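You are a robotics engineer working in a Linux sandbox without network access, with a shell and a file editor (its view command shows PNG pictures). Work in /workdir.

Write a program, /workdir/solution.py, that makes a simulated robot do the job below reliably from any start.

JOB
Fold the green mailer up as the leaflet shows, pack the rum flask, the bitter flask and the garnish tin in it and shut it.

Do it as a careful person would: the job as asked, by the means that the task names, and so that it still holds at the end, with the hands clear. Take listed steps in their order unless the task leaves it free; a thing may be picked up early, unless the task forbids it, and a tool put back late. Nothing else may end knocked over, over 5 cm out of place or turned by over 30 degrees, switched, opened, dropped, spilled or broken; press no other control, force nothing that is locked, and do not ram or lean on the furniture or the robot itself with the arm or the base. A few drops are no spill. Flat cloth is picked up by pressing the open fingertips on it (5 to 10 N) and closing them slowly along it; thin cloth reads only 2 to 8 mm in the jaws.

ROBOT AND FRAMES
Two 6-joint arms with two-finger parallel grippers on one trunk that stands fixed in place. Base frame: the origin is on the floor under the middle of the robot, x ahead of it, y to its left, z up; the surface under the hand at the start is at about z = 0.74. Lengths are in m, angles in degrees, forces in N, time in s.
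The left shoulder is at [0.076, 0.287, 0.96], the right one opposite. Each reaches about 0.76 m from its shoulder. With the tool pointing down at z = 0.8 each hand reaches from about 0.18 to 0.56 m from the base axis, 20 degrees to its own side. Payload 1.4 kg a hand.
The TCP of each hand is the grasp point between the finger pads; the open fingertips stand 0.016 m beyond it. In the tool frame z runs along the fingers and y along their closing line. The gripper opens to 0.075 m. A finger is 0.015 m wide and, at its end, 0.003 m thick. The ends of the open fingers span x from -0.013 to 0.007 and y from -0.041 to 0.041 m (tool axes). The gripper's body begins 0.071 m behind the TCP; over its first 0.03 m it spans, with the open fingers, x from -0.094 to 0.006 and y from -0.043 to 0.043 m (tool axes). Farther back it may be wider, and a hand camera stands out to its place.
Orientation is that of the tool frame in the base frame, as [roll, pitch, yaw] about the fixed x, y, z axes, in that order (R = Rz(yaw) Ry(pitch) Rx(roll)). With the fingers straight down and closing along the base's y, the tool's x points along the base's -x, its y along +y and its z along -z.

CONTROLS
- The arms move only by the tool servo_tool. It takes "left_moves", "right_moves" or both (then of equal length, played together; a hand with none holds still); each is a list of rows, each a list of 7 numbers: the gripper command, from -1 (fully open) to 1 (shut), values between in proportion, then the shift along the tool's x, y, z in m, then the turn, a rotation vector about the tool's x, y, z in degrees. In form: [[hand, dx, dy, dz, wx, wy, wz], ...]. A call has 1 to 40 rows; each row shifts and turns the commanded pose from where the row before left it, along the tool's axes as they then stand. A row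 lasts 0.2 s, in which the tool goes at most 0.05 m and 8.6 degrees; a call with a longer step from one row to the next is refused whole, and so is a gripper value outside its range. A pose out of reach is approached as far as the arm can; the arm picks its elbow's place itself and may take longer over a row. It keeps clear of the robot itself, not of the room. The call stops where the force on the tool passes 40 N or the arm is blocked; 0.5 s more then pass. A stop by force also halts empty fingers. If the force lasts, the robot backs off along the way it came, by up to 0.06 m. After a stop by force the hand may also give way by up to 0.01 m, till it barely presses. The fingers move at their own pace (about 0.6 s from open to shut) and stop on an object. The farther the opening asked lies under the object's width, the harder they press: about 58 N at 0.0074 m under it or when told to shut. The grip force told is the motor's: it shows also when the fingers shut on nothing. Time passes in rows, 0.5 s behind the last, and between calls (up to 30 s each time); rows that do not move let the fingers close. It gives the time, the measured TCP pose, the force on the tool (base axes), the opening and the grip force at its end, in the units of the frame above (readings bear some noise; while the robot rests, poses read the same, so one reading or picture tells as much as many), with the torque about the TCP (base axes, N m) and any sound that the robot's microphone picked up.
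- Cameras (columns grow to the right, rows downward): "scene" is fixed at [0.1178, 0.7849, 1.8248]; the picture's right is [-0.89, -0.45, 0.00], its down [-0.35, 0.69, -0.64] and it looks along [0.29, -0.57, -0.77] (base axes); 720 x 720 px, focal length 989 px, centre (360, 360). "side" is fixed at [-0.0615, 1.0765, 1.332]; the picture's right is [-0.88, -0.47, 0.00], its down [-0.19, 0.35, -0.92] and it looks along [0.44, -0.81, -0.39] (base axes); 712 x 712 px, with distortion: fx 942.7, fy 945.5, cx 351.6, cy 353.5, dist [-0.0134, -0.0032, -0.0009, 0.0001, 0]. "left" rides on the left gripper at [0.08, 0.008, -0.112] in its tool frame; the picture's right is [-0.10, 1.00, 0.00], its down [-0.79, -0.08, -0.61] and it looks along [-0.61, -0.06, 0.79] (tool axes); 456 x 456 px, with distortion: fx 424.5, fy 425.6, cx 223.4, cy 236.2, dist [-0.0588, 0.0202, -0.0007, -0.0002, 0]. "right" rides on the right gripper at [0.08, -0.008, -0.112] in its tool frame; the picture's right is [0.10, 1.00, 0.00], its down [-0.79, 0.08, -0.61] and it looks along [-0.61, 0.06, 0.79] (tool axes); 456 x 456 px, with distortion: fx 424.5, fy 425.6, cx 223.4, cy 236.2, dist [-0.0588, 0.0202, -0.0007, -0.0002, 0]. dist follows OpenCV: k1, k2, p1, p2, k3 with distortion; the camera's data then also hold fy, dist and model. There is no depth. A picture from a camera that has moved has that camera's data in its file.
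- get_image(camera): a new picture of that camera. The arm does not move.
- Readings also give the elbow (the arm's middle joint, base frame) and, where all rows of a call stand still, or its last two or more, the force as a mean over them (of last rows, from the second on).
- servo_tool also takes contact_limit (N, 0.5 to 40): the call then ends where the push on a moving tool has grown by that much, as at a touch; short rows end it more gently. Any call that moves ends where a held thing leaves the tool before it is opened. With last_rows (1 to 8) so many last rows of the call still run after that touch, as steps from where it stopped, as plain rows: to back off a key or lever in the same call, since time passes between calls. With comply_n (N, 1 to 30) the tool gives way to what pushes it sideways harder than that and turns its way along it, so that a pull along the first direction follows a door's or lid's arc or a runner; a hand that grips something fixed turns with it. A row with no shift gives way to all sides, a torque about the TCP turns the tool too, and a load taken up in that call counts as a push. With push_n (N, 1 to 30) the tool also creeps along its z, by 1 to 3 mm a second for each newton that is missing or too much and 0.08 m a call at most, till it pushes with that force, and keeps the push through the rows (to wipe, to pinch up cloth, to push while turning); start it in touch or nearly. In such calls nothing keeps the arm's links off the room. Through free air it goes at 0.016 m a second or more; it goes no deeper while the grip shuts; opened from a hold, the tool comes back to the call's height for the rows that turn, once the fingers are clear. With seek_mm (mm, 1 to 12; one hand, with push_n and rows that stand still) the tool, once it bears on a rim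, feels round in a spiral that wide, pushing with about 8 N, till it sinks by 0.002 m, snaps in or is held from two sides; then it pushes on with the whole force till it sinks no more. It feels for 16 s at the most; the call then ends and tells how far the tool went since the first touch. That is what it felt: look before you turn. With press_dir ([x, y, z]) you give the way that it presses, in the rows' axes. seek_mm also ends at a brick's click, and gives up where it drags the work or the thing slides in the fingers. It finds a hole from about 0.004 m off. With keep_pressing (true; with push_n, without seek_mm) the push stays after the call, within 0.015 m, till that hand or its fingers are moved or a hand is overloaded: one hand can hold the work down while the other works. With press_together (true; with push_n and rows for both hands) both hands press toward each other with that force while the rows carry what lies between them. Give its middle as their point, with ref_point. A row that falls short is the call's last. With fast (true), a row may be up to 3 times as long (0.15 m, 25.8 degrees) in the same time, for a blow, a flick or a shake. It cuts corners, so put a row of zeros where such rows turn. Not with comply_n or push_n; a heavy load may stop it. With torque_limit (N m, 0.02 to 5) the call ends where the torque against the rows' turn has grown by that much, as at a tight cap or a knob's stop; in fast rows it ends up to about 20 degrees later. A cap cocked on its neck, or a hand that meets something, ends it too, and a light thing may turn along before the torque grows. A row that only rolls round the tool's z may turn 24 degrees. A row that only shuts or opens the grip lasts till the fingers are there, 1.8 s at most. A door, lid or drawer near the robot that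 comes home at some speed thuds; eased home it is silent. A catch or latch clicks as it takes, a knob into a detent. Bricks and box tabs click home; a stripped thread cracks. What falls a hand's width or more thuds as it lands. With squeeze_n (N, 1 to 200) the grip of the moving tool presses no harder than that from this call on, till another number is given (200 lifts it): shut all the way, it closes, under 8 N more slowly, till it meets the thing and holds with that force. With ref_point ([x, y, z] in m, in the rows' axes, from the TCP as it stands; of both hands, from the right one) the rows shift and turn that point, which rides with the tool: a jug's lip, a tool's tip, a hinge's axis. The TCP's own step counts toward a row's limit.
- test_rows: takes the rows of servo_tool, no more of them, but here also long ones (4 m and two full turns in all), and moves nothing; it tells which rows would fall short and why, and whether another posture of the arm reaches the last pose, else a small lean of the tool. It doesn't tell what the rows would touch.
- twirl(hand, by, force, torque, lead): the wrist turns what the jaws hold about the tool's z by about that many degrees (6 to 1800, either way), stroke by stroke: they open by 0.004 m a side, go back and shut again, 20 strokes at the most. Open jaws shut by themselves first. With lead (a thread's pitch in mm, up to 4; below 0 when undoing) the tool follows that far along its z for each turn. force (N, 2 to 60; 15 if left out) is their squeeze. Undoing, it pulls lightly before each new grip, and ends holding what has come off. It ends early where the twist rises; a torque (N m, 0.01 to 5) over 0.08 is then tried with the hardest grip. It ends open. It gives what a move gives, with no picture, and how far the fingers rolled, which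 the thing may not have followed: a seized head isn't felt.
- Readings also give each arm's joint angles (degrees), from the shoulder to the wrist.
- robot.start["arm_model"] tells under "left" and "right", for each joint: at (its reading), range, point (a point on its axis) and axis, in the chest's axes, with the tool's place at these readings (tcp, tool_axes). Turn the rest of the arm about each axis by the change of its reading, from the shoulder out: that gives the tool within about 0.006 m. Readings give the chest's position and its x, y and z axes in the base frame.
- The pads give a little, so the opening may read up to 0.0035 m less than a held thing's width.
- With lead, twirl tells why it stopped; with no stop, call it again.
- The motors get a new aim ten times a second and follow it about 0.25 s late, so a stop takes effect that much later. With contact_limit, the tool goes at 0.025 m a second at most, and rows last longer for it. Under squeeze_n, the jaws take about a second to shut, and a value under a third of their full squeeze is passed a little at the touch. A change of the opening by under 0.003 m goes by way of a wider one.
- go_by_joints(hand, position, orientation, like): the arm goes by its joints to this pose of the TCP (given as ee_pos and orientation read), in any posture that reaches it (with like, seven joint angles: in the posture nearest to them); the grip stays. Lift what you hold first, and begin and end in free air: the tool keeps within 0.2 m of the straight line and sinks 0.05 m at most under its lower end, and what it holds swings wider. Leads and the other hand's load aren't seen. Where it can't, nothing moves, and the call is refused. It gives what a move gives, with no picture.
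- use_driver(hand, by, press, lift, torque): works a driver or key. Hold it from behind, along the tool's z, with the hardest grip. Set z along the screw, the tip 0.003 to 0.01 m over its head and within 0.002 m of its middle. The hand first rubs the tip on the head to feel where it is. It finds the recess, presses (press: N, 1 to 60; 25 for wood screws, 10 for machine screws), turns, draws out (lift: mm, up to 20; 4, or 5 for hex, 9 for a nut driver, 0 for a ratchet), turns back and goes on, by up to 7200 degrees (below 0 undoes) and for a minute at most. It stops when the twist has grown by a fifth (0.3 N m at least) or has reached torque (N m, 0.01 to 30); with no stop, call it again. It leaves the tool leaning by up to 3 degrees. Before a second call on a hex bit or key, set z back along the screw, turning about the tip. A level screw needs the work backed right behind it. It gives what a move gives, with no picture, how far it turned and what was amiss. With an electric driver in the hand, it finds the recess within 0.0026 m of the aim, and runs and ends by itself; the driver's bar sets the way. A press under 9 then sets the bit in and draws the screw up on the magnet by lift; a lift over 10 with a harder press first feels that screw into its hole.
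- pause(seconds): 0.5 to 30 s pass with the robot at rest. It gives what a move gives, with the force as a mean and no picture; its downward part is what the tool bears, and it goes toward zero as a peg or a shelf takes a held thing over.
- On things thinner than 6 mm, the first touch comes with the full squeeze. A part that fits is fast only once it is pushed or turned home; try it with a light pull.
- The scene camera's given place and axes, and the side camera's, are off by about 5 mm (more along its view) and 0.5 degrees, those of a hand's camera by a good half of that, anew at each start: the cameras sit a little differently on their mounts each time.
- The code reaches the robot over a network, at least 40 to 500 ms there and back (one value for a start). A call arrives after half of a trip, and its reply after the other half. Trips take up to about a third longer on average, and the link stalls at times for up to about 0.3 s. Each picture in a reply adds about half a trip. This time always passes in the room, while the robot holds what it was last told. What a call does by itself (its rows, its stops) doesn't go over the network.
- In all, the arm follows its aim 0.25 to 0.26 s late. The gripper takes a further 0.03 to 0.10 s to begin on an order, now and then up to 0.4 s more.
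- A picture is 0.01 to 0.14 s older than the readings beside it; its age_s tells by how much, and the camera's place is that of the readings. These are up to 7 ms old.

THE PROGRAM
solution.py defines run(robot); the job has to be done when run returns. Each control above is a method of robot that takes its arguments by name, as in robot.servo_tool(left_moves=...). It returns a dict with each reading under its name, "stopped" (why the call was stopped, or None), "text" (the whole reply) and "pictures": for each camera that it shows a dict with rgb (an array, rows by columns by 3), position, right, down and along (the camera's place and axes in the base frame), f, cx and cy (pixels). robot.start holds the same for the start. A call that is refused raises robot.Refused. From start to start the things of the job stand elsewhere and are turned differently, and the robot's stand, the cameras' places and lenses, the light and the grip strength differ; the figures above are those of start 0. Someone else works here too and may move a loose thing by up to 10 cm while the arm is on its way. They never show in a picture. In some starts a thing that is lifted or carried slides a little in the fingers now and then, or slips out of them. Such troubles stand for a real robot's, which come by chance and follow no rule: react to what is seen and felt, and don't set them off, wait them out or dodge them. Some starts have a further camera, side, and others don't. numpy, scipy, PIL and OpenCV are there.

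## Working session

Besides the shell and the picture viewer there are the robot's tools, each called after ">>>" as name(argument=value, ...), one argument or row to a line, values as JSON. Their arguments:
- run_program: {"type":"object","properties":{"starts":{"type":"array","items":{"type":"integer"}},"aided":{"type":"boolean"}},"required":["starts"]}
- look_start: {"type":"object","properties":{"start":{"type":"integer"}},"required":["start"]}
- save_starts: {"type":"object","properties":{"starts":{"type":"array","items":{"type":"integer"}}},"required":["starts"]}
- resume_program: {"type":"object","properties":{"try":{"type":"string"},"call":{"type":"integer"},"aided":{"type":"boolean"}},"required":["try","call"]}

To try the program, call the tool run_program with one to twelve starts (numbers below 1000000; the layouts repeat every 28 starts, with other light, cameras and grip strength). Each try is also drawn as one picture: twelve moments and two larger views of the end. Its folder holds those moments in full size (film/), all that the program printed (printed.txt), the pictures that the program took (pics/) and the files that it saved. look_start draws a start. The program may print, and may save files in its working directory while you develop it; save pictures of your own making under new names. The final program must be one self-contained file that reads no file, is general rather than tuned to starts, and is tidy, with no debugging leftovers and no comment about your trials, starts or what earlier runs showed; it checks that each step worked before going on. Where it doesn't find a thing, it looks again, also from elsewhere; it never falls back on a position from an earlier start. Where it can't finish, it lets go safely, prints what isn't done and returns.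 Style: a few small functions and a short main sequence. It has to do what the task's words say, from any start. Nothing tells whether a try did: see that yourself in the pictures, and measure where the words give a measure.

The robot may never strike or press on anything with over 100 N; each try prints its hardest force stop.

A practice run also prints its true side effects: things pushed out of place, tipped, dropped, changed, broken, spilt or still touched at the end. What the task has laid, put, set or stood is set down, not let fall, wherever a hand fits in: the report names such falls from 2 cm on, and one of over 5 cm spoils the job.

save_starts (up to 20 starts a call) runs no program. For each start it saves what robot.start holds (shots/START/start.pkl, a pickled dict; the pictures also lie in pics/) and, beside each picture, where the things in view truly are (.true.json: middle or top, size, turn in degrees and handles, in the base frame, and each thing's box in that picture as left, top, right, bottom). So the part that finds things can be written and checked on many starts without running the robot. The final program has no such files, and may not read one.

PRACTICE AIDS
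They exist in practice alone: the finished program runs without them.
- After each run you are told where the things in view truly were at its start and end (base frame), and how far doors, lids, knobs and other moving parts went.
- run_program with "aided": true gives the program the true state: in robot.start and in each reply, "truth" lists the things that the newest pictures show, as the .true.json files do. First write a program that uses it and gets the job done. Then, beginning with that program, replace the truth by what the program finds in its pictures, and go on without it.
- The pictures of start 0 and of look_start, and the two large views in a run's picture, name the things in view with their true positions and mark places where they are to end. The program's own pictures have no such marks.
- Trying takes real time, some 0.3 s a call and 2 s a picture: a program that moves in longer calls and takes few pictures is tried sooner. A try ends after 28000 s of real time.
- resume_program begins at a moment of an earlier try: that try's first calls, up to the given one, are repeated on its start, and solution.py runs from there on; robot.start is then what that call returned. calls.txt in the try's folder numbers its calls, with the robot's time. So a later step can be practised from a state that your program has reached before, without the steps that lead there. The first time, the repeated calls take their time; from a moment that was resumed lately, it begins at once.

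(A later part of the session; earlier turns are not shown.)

View /tmp/m.png

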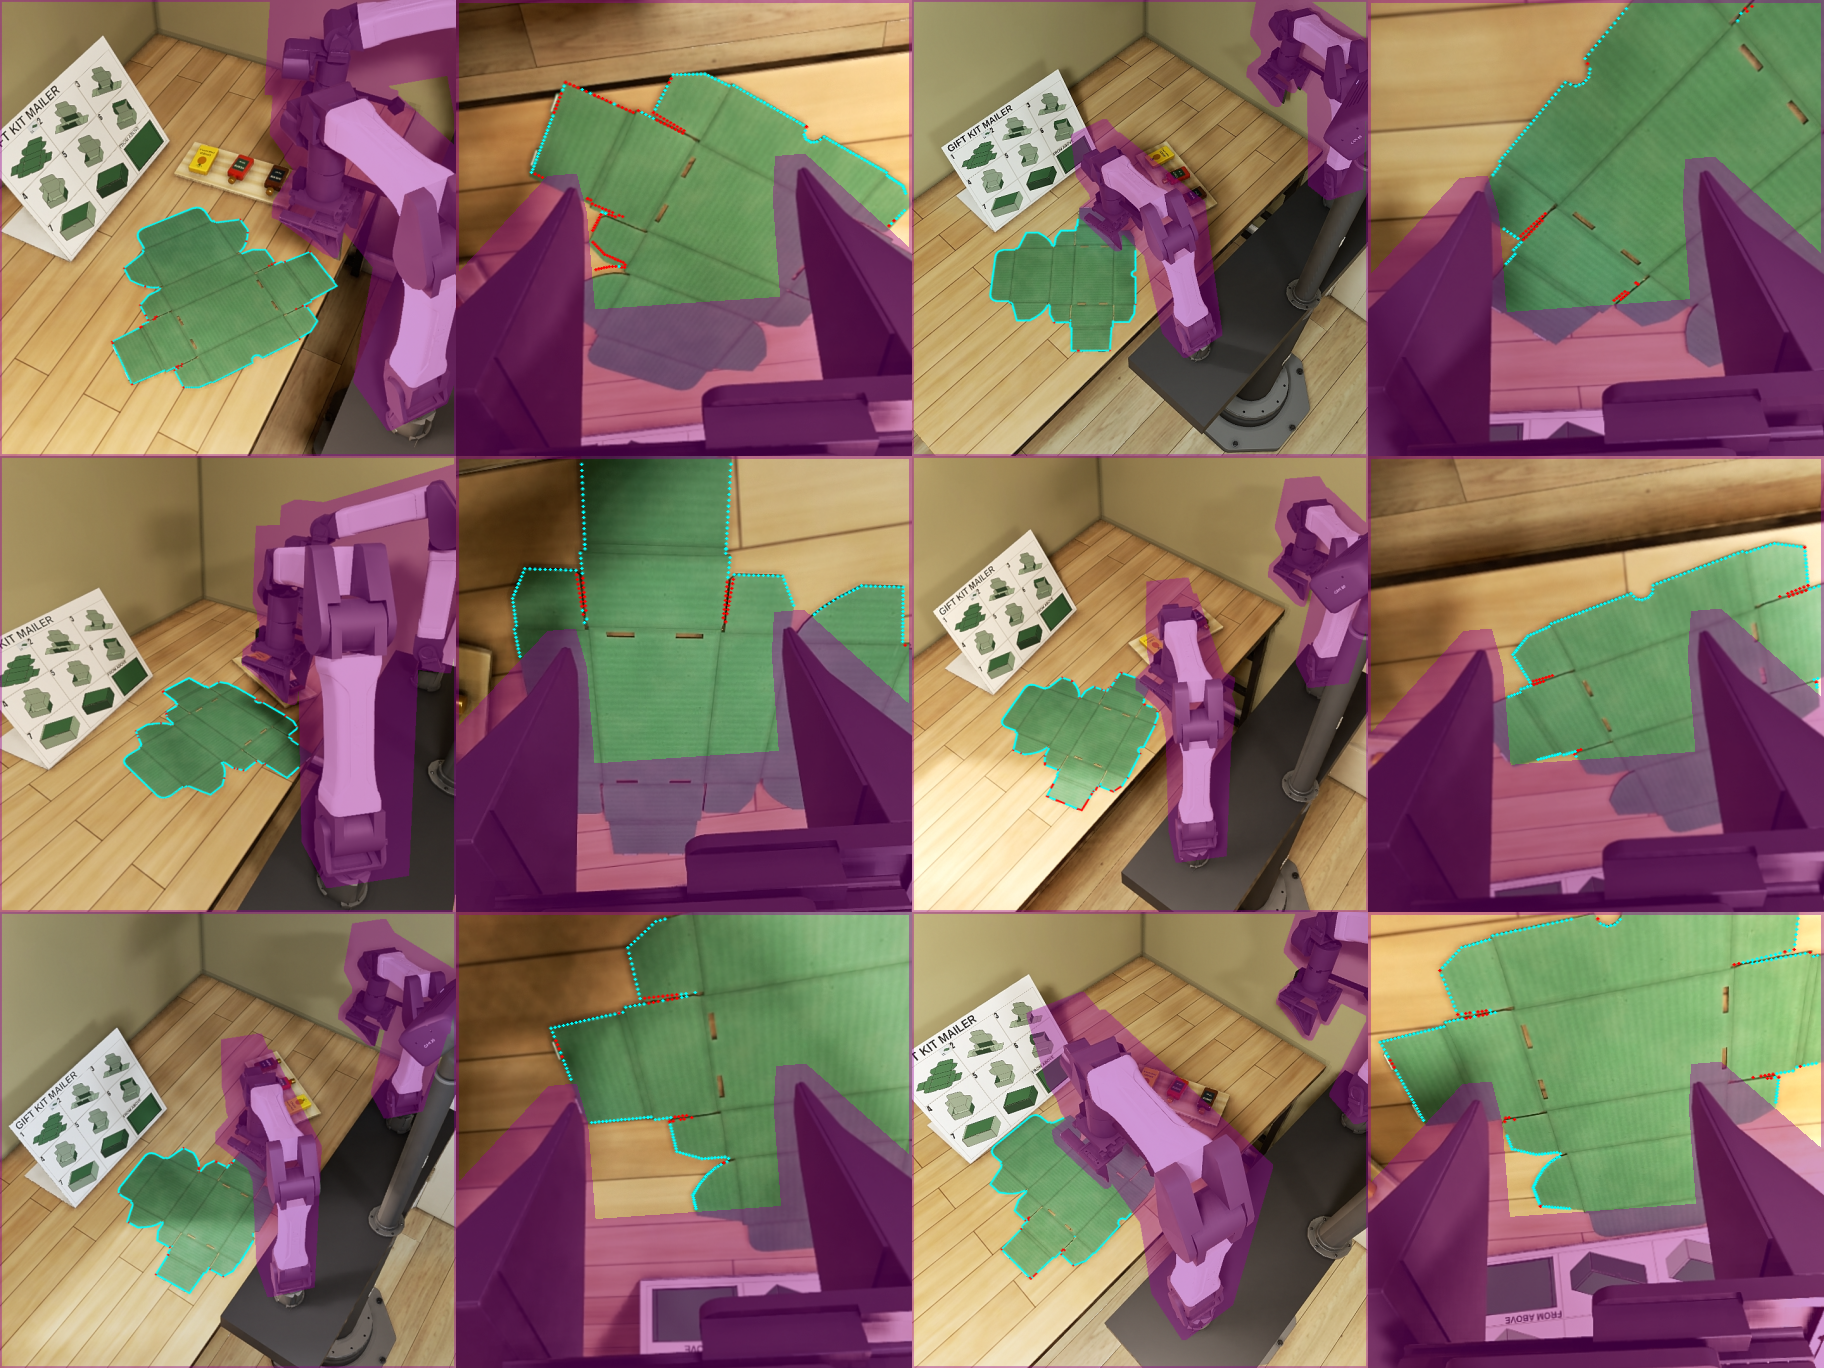

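```bash
cd /workdir; wc -l dev/*.py; cat dev/kin.py dev/model.py
```

```text
   70 dev/aid.py
   54 dev/arm0.py
   36 dev/arm1.py
   26 dev/cal0.py
   33 dev/cal1.py
   45 dev/chk.py
  115 dev/core.py
   47 dev/dry.py
   52 dev/fit0.py
  102 dev/kin.py
   10 dev/lay.py
   39 dev/model.py
   15 dev/probe.py
   25 dev/shape.py
   56 dev/srch.py
  386 dev/steps.py
  130 dev/steps_old.py
   14 dev/t.py
   21 dev/t2.py
   18 dev/t3.py
  120 dev/vision.py
   24 dev/vt.py
 1438 total
import cv2
import numpy as np
from scipy.spatial.transform import Rotation

SIDE = {"left": 1.0, "right": -1.0}
LOW = np.array([-148, -88, 2, -88, 2, -118.0])
HIGH = np.array([173, 118, 175, 88, 178, 118.0])


def unit(v):
    v = np.asarray(v, float)
    return v / np.linalg.norm(v)


def rot(axis, deg):
    return cv2.Rodrigues(unit(axis) * np.radians(deg))[0]


def frame(p=(0, 0, 0), R=None):
    T = np.eye(4)
    T[:3, 3] = p
    if R is not None:
        T[:3, :3] = R
    return T


def apply(T, P):
    return np.asarray(P, float) @ T[:3, :3].T + T[:3, 3]


def axes(z, x):
    z = unit(z)
    x = unit(np.asarray(x, float) - z * np.dot(z, x))
    return np.column_stack([x, np.cross(z, x), z])


def nudge(x):
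    """A small motion from a turn (degrees) and a shift (mm)."""
    return frame(x[3:6] / 1000, cv2.Rodrigues(np.radians(x[:3]))[0])


def turn_of(R):
    return np.degrees(Rotation.from_matrix(R).as_rotvec())


X, Y, Z = np.eye(3)


def joints(hand, T):
    """Joint angles (degrees) that put the hand at pose T; the elbow is overstretched where it is too far."""
    s = SIDE[hand]
    R = T[:3, :3]
    w = T[:3, 3] - R @ [0.044, 0, 0.1663] - [0.06, 0.3 * s, 0.96]
    q1 = np.arctan2(w[1], w[0])
    R = rot(Z, -np.degrees(q1)) @ R
    z = R[:, 2]
    q5 = np.arcsin(np.clip(z[1], -1, 1))
    pitch = np.arctan2(-z[0], -z[2])
    r = np.hypot(w[0], w[1]) - 0.02 + 0.074 * np.sin(pitch)
    h = w[2] + 0.074 * np.cos(pitch)
    a, b, d = 0.264, np.hypot(0.245, 0.06), np.hypot(r, h)
    over, d = max(0.0, d - a - b + 1e-6), np.clip(d, 0.05, a + b - 1e-6)
    q2 = np.arctan2(r, h) - np.arccos((a * a + d * d - b * b) / (2 * a * d))
    q3 = np.pi - np.arccos((a * a + b * b - d * d) / (2 * a * b)) + np.arctan2(0.06, 0.245) - 10 * over
    q4 = pitch - q2 - q3 + np.pi
    M = (rot(Y, np.degrees(pitch)) @ rot(X, np.degrees(q5))).T @ R
    q6 = np.arctan2(-M[1, 0], -M[0, 0])
    q = np.degrees([-s * q1, q2, q3, q4, s * q5, s * q6])
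    q[4] += 90
    return q


def margin(hand, T):
    """Degrees left to the nearest joint limit at pose T (negative: out of reach)."""
    q = joints(hand, T)
    return float(min((q - LOW).min(), (HIGH - q).min(), (q[2] - 20) / 2))


def chain(hand, q):
    """Frames of the six joints and of the TCP at joint angles q."""
    s = SIDE[hand]
    steps = [((0.06, 0.3 * s, 0.96), Z, -s * q[0]), ((0.02, 0, 0), Y, q[1]), ((0, 0, 0.264), Y, q[2] - 90),
             ((0.245, 0, 0.06), Y, q[3] - 90), ((0, 0, -0.074), X, s * (q[4] - 90)), ((0, 0, 0), Z, s * q[5])]
    T, out = np.eye(4), []
    for p, a, deg in steps:
        T = T @ frame(p, rot(a, deg))
        out.append(T)
    return out + [T @ frame((-0.044, 0, -0.1663), np.diag([-1.0, 1, -1]))]


def forward(hand, q):
    return chain(hand, q)[-1]


def jacobian(hand, q, point):
    """How a point of the hand (base frame) moves and turns with each joint, per radian."""
    s = SIDE[hand]
    columns = []
    for F, axis in zip(chain(hand, q), (-s * Z, Y, Y, Y, s * X, s * Z)):
        a = F[:3, :3] @ axis
        columns.append(np.r_[np.cross(a, point - F[:3, 3]), a])
    return np.array(columns).T
import numpy as np
from kin import *
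TABLE, CARD = 0.74, 2.8


def make_panels():
    """name: (parent, point on the crease, outward direction, outline), in mm on the flat blank."""
    both = lambda half: half + [(-x, y) for x, y in half[::-1]]
    panels = {"base": (None, None, None, both([(98.2, -56.5), (98.2, 56.5)])),
              "front": ("base", (0, -56.5), -Y, both([(3, -109), (8, -112), (11, -119.4), (95, -119.4), (95, -56.5)])),
              "back": ("base", (0, 56.5), Y, both([(95, 56.5), (95, 119.5)])),
              "lid": ("back", (0, 119.5), Y, both([(87.2, 119.5), (87.2, 229.2)])),
              "flap": ("lid", (0, 229.2), Y,
                       both([(82.6, 229.2), (82.6, 265), (80, 274), (76.5, 279.4), (70.5, 283.6), (62, 285.8)]))}
    ear = [(95, 59.3), (147.8, 62.5), (147.8, 101.8), (123, 115.7), (95, 117.3)]
    wing = [(87.2, 122), (100.5, 125.1), (110.5, 130.9), (120.5, 139.6), (130.5, 151.6), (141.4, 168.5),
            (141.4, 203.8), (87.2, 222.8)]
    strip = lambda a, b, c, d: [(a, -c), (b, -d), (b, d), (a, c)]
    for s, side in ((-1, "left "), (1, "right ")):
        for name, parent, x, outline in (("front ear", "front", 95, [(a, -b) for a, b in ear]),
                                         ("back ear", "back", 95, ear), ("wing", "lid", 87.2, wing),
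                                         ("outer", "base", 98.2, strip(98.2, 161.3, 57.7, 57.7)),
                                         ("top", side + "outer", 161.3, strip(161.3, 168, 53.9, 53.9)),
                                         ("inner", side + "top", 168, strip(168, 229.6, 53.8, 50.8))):
            panels[side + name] = (parent, (s * x, 0), s * X, [(s * a, b) for a, b in outline])
    return panels


PANELS = make_panels()


def panel_frames(folds):
    """For each panel, the motion (mm) from its place on the flat blank to its place at these fold angles."""
    frames = {"base": frame((0, 0, CARD / 2))}
    for name, (parent, point, out, _) in PANELS.items():
        if parent:
            R, p = rot(np.cross(out, Z), folds.get(name, 0.0)), np.array([*point, 0])
            frames[name] = frames[parent] @ frame(p - R @ p, R)
    return frames
```

```bash
cd /workdir; cat dev/core.py dev/aid.py
```

```text
from collections import namedtuple
import numpy as np
from model import *
TIP = np.array([0.002, 0, 0.016])
OTHER = {"left": "right", "right": "left"}


def attitude(right, back, camera):
    """A hand that points down with its camera toward that bearing, then leans to the box's right and back."""
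    return rot(X, -back) @ rot(Y, right) @ rot(Z, camera) @ np.diag([1.0, -1, -1])


Spot = namedtuple("Spot", "pose width load", defaults=(np.zeros(6),))
STIFFNESS = np.array([260, 320, 260, 23, 14, 12.0])


def hand_at(B, tip, angles, width=0.0, finger=None, push=(0, 0, 0)):
    """The hand with its fingertips, or the one toward `finger`, at tip (mm, box frame B), pushing so many N."""
    R = attitude(*angles)
    side = 0 if finger is None else np.sign(R[:, 1] @ finger)
    arm = R @ (TIP + Y * side * width / 2000)
    load = np.r_[B[:3, :3] @ push, B[:3, :3] @ np.cross(arm, push)]
    return Spot(B @ frame(np.asarray(tip) / 1000 - arm, R), width, load)


def on_panel(name, folds, x, y, under=0.0):
    """Where the flat blank's point (x, y) lies at these folds; `under` mm off the middle, to its underside."""
    return apply(panel_frames(folds)[name], (x, y, -under))


def eased(hand, T, slack=2.0):
    """Pose T, tilted about the fingertips by as little as it takes to bring it within the arm's reach."""
    tip = apply(T, TIP)
    turns = [frame(tip, rot(k * a, 1.5)) @ frame(-tip) for a in (X, Y, Z) for k in (1, -1)]
    for _ in range(25):
        if margin(hand, T) >= slack:
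            break
        T = max((turn @ T for turn in turns), key=lambda U: margin(hand, U))
    return T


class Trouble(Exception):
    pass


class Arms:
    """Both arms: keeps the commanded poses and corrects them by each arm's measured joint offsets."""

    def __init__(self, robot):
        self.robot, self.last = robot, robot.start
        self.offsets = {h: np.zeros(6) for h in SIDE}
        self.sink = {h: 0.0 for h in SIDE}
        self.aim = {h: self.reading(h) for h in SIDE}
        self.spot = {h: Spot(self.aim[h], 0) for h in SIDE}
        self.grip = {h: min(75.0, self.width(h)) if self.last[h + "_finger_force"] < 5 else 0.0 for h in SIDE}

    def reading(self, hand):
        R = Rotation.from_euler("xyz", self.last[hand + "_orientation"], degrees=True).as_matrix()
        return frame(self.last[hand + "_ee_pos"], R)

    def width(self, hand):
        return self.last[hand + "_gripper_width"] * 1000

    def to_aim(self, hand, T, load=np.zeros(6)):
        T = eased(hand, frame(Z * self.sink[hand]) @ T)
        if margin(hand, T) < 0:
            raise Trouble("the %s arm cannot reach a pose %s %s" % (hand, T[:3, 3].round(3), joints(hand, T)))
        q = joints(hand, T)
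        return forward(hand, q - self.offsets[hand] + np.degrees(jacobian(hand, q, T[:3, 3]).T @ load / STIFFNESS))

    def from_aim(self, hand, T):
        return frame(-Z * self.sink[hand]) @ forward(hand, joints(hand, T) + self.offsets[hand])

    def pose(self, hand):
        return self.from_aim(hand, self.reading(hand))

    def tip(self, hand, B):
        return apply(np.linalg.inv(B) @ self.pose(hand), TIP) * 1000

    def move(self, paths, step=30, turn=8.0, settle=0, **options):
        """Plays paths {hand: [(pose, opening), ...]} together, at most step mm and turn degrees a row."""
        rows = {h: [] for h in paths}
        for stage in zip(*paths.values()):
            goals = {h: (self.to_aim(h, s.pose, s.load), s.width) for h, s in zip(paths, stage)}
            self.spot.update(zip(paths, stage))
            steps = {h: (T[:3, 3] - self.aim[h][:3, 3], turn_of(self.aim[h][:3, :3].T @ T[:3, :3]))
                     for h, (T, _) in goals.items()}
            n = 1 + int(max(max(np.linalg.norm(d) * 1000 / step, np.linalg.norm(w) / turn) for d, w in steps.values()))
            for h, (d, w) in steps.items():
                R, (T, width) = self.aim[h][:3, :3], goals[h]
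                for opening in np.linspace(self.grip[h], width, n + 1)[1:]:
                    rows[h].append([float(v) for v in (np.clip(1 - opening / 37.5, -1, 1), *(R.T @ d / n), *(w / n))])
                    R = R @ Rotation.from_rotvec(w / n, degrees=True).as_matrix()
                self.aim[h], self.grip[h] = T, width
        for h in rows:
            rows[h] += [[rows[h][-1][0]] + [0.0] * 6] * settle
        for i in range(0, len(rows[h]), 40):
            self.last = self.robot.servo_tool(**{h + "_moves": rows[h][i:i + 40] for h in rows}, **options)
            if self.last["stopped"] or "short by" in self.last["text"]:
                print('STOP', self.last["stopped"], [l for l in self.last["text"].split('\n') if 'short by' in l])
                self.aim.update({h: self.reading(h) for h in (SIDE if self.last["stopped"] else rows)})
                return False
        return True

    def travel(self, goals, **options):
        """Goes through free air to goals {hand: (pose, opening)}, by the joints."""
        ends = {h: (joints(h, self.from_aim(h, self.aim[h])), joints(h, eased(h, T))) for h, (T, *_) in goals.items()}
        for h, (T, *_) in goals.items():
            self.to_aim(h, T)
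        n = 1 + int(max(abs(b - a).max() for a, b in ends.values()) / 5)
        return self.move({h: [Spot(forward(h, a + (b - a) * t), goals[h][1]) for t in np.linspace(0, 1, n + 1)[1:]]
                          for h, (a, b) in ends.items()}, step=48, turn=8.4, **options)

    def jaws(self, hand, width, rows=3, **options):
        return self.move({hand: [self.spot[hand]._replace(width=width)]}, settle=rows, **options)
from core import *
import pickle,os
OFF={26:{'left':np.array([0.38,0.37,-0.29,0.16,1.23,-0.99]),'right':np.array([-0.63,1.1,-1.71,2.22,-0.14,-0.96])}}
NAMES={'front':'front wall','back':'back wall','lid':'lid','flap':'tuck flap'}
for s in('left ','right '): NAMES.update({s+'front ear':s+'front ear',s+'back ear':s+'back ear',s+'wing':s+'lid wing',s+'outer':s+'outer wall',s+'top':s+'wall top',s+'inner':s+'inner wall'})
def dry(r): return type(r).__name__=='Dry'
def things(A): return {t['name']:t for t in A.last.get('truth',[])}
def true_folds(A):
    t=things(A); return {k:t['green mailer '+v]['now'] for k,v in NAMES.items() if 'green mailer '+v in t}
def true_box(A,full=False):
    t=things(A);f=true_folds(A);F=panel_frames(f);P=[];Q=[];
    if len([n for n in f if PANELS[n][0]=='base'])+('green mailer' in t)<2: return A.B
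    if 'green mailer' in t: P.append([0,0,1.4]);Q.append(t['green mailer']['centre'])
    for n in f:
        par,pt,out,poly=PANELS[n];p=par
        while p!='base' and p in f: p=PANELS[p][0]
        if p!='base': continue
        poly=np.array(poly);P.append(apply(F[n],[*(poly.min(0)+poly.max(0))/2,0]));Q.append(t['green mailer '+NAMES[n]]['centre'])
    full=full and len(P)>3
    P=np.array(P)/1000;Q=np.array(Q);p,q=P-P.mean(0),Q-Q.mean(0)
    if full:
        R=Rotation.align_vectors(q,p)[0].as_matrix();return frame(Q.mean(0)-R@P.mean(0),R)
    R=rot(Z,np.degrees(np.arctan2((p[:,0]*q[:,1]-p[:,1]*q[:,0]).sum(),(p[:,:2]*q[:,:2]).sum())))
    return frame([*(Q.mean(0)-R@P.mean(0))[:2],TABLE],R)
def short(n): return n.replace('left ','l').replace('right ','r').replace(' ear','E').replace('front','fr').replace('back','bk')
def rep(A,tag,hands='',*names):
    if dry(A.robot): A.robot.note(tag);return
    B=A.B;f=true_folds(A);D=np.linalg.inv(B)@true_box(A,True);s=lambda v,k=0:' '.join('%.*f'%(k,x) for x in v);o=['#%d'%A.calls,tag]
    for h in SIDE:
        if h[0] in hands: o.append('%s[%s] F[%s] w%.1f'%(h[0],s(A.tip(h,B)),s(B[:3,:3].T@A.last[h+'_wrist_force']),A.width(h)))
    print(*o,*['%s=%s'%(short(n),f.get(n)) for n in names],'box[%s|%s]'%(s(D[:3,3]*1000),s(turn_of(D[:3,:3]))))
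def look(A,**kw):
    if dry(A.robot): return
    A.folds.update(true_folds(A))
    try: A.B=true_box(A)
    except Exception: print('no box')
def key(r): return (r['clock'],*r['left_ee_pos'],*r['right_ee_pos'])
def states(f):
    out=[]
    with open(f,'rb') as g:
        try:
            while True: out.append(pickle.load(g))
        except EOFError: return out
def recall(run,call):
    import glob
    return [v for k,v in states(glob.glob('/workdir/runs/%03d_*/state.pkl'%run)[0]) if v['calls']<=call][-1]|{'calls':call}
class Logged:
    def __init__(s,robot): s.r=robot;s.start=robot.start;s.Refused=robot.Refused
    def __getattr__(s,n):
        def f(**k):
            r=getattr(s.r,n)(**k);s.A.calls+=1
            for l in r.get('text','').split('\n'):
                if any(w in l for w in('click','thud','crack','heard','sound')): print('  HEARD',l[:150])
            if 'left_ee_pos' in r:
                with open('state.pkl','ab') as g: pickle.dump((key(r),{k:v for k,v in s.A.__dict__.items() if k not in('robot','last')}),g)
            return r
        return f
def setup(robot,resume=None,s=26):
    if dry(robot):
        robot.state=resume and recall(*resume);return robot.arms()
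    L=Logged(robot);A=Arms(L);L.A=A;A.calls=0;A.offsets=OFF[s];A.sink={'left':.001,'right':.001};A.spot={h:Spot(A.pose(h),A.grip[h]) for h in SIDE}
    A.folds={n:0.0 for n in PANELS}
    if resume:
        A.__dict__.update(recall(*resume))
        for h in SIDE:
            d=(A.reading(h)-A.aim[h])[:3,3]*1000;print('resume',h,d.round(1))
            if not A.spot[h].load.any() and np.linalg.norm(d)>2.5: A.aim[h]=A.reading(h)
    look(A);return A
def snap(A,c='side'):
    if not dry(A.robot): A.last['truth']=list({t['name']:t for t in A.last['truth']+A.robot.get_image(camera=c)['truth']}.values())
```

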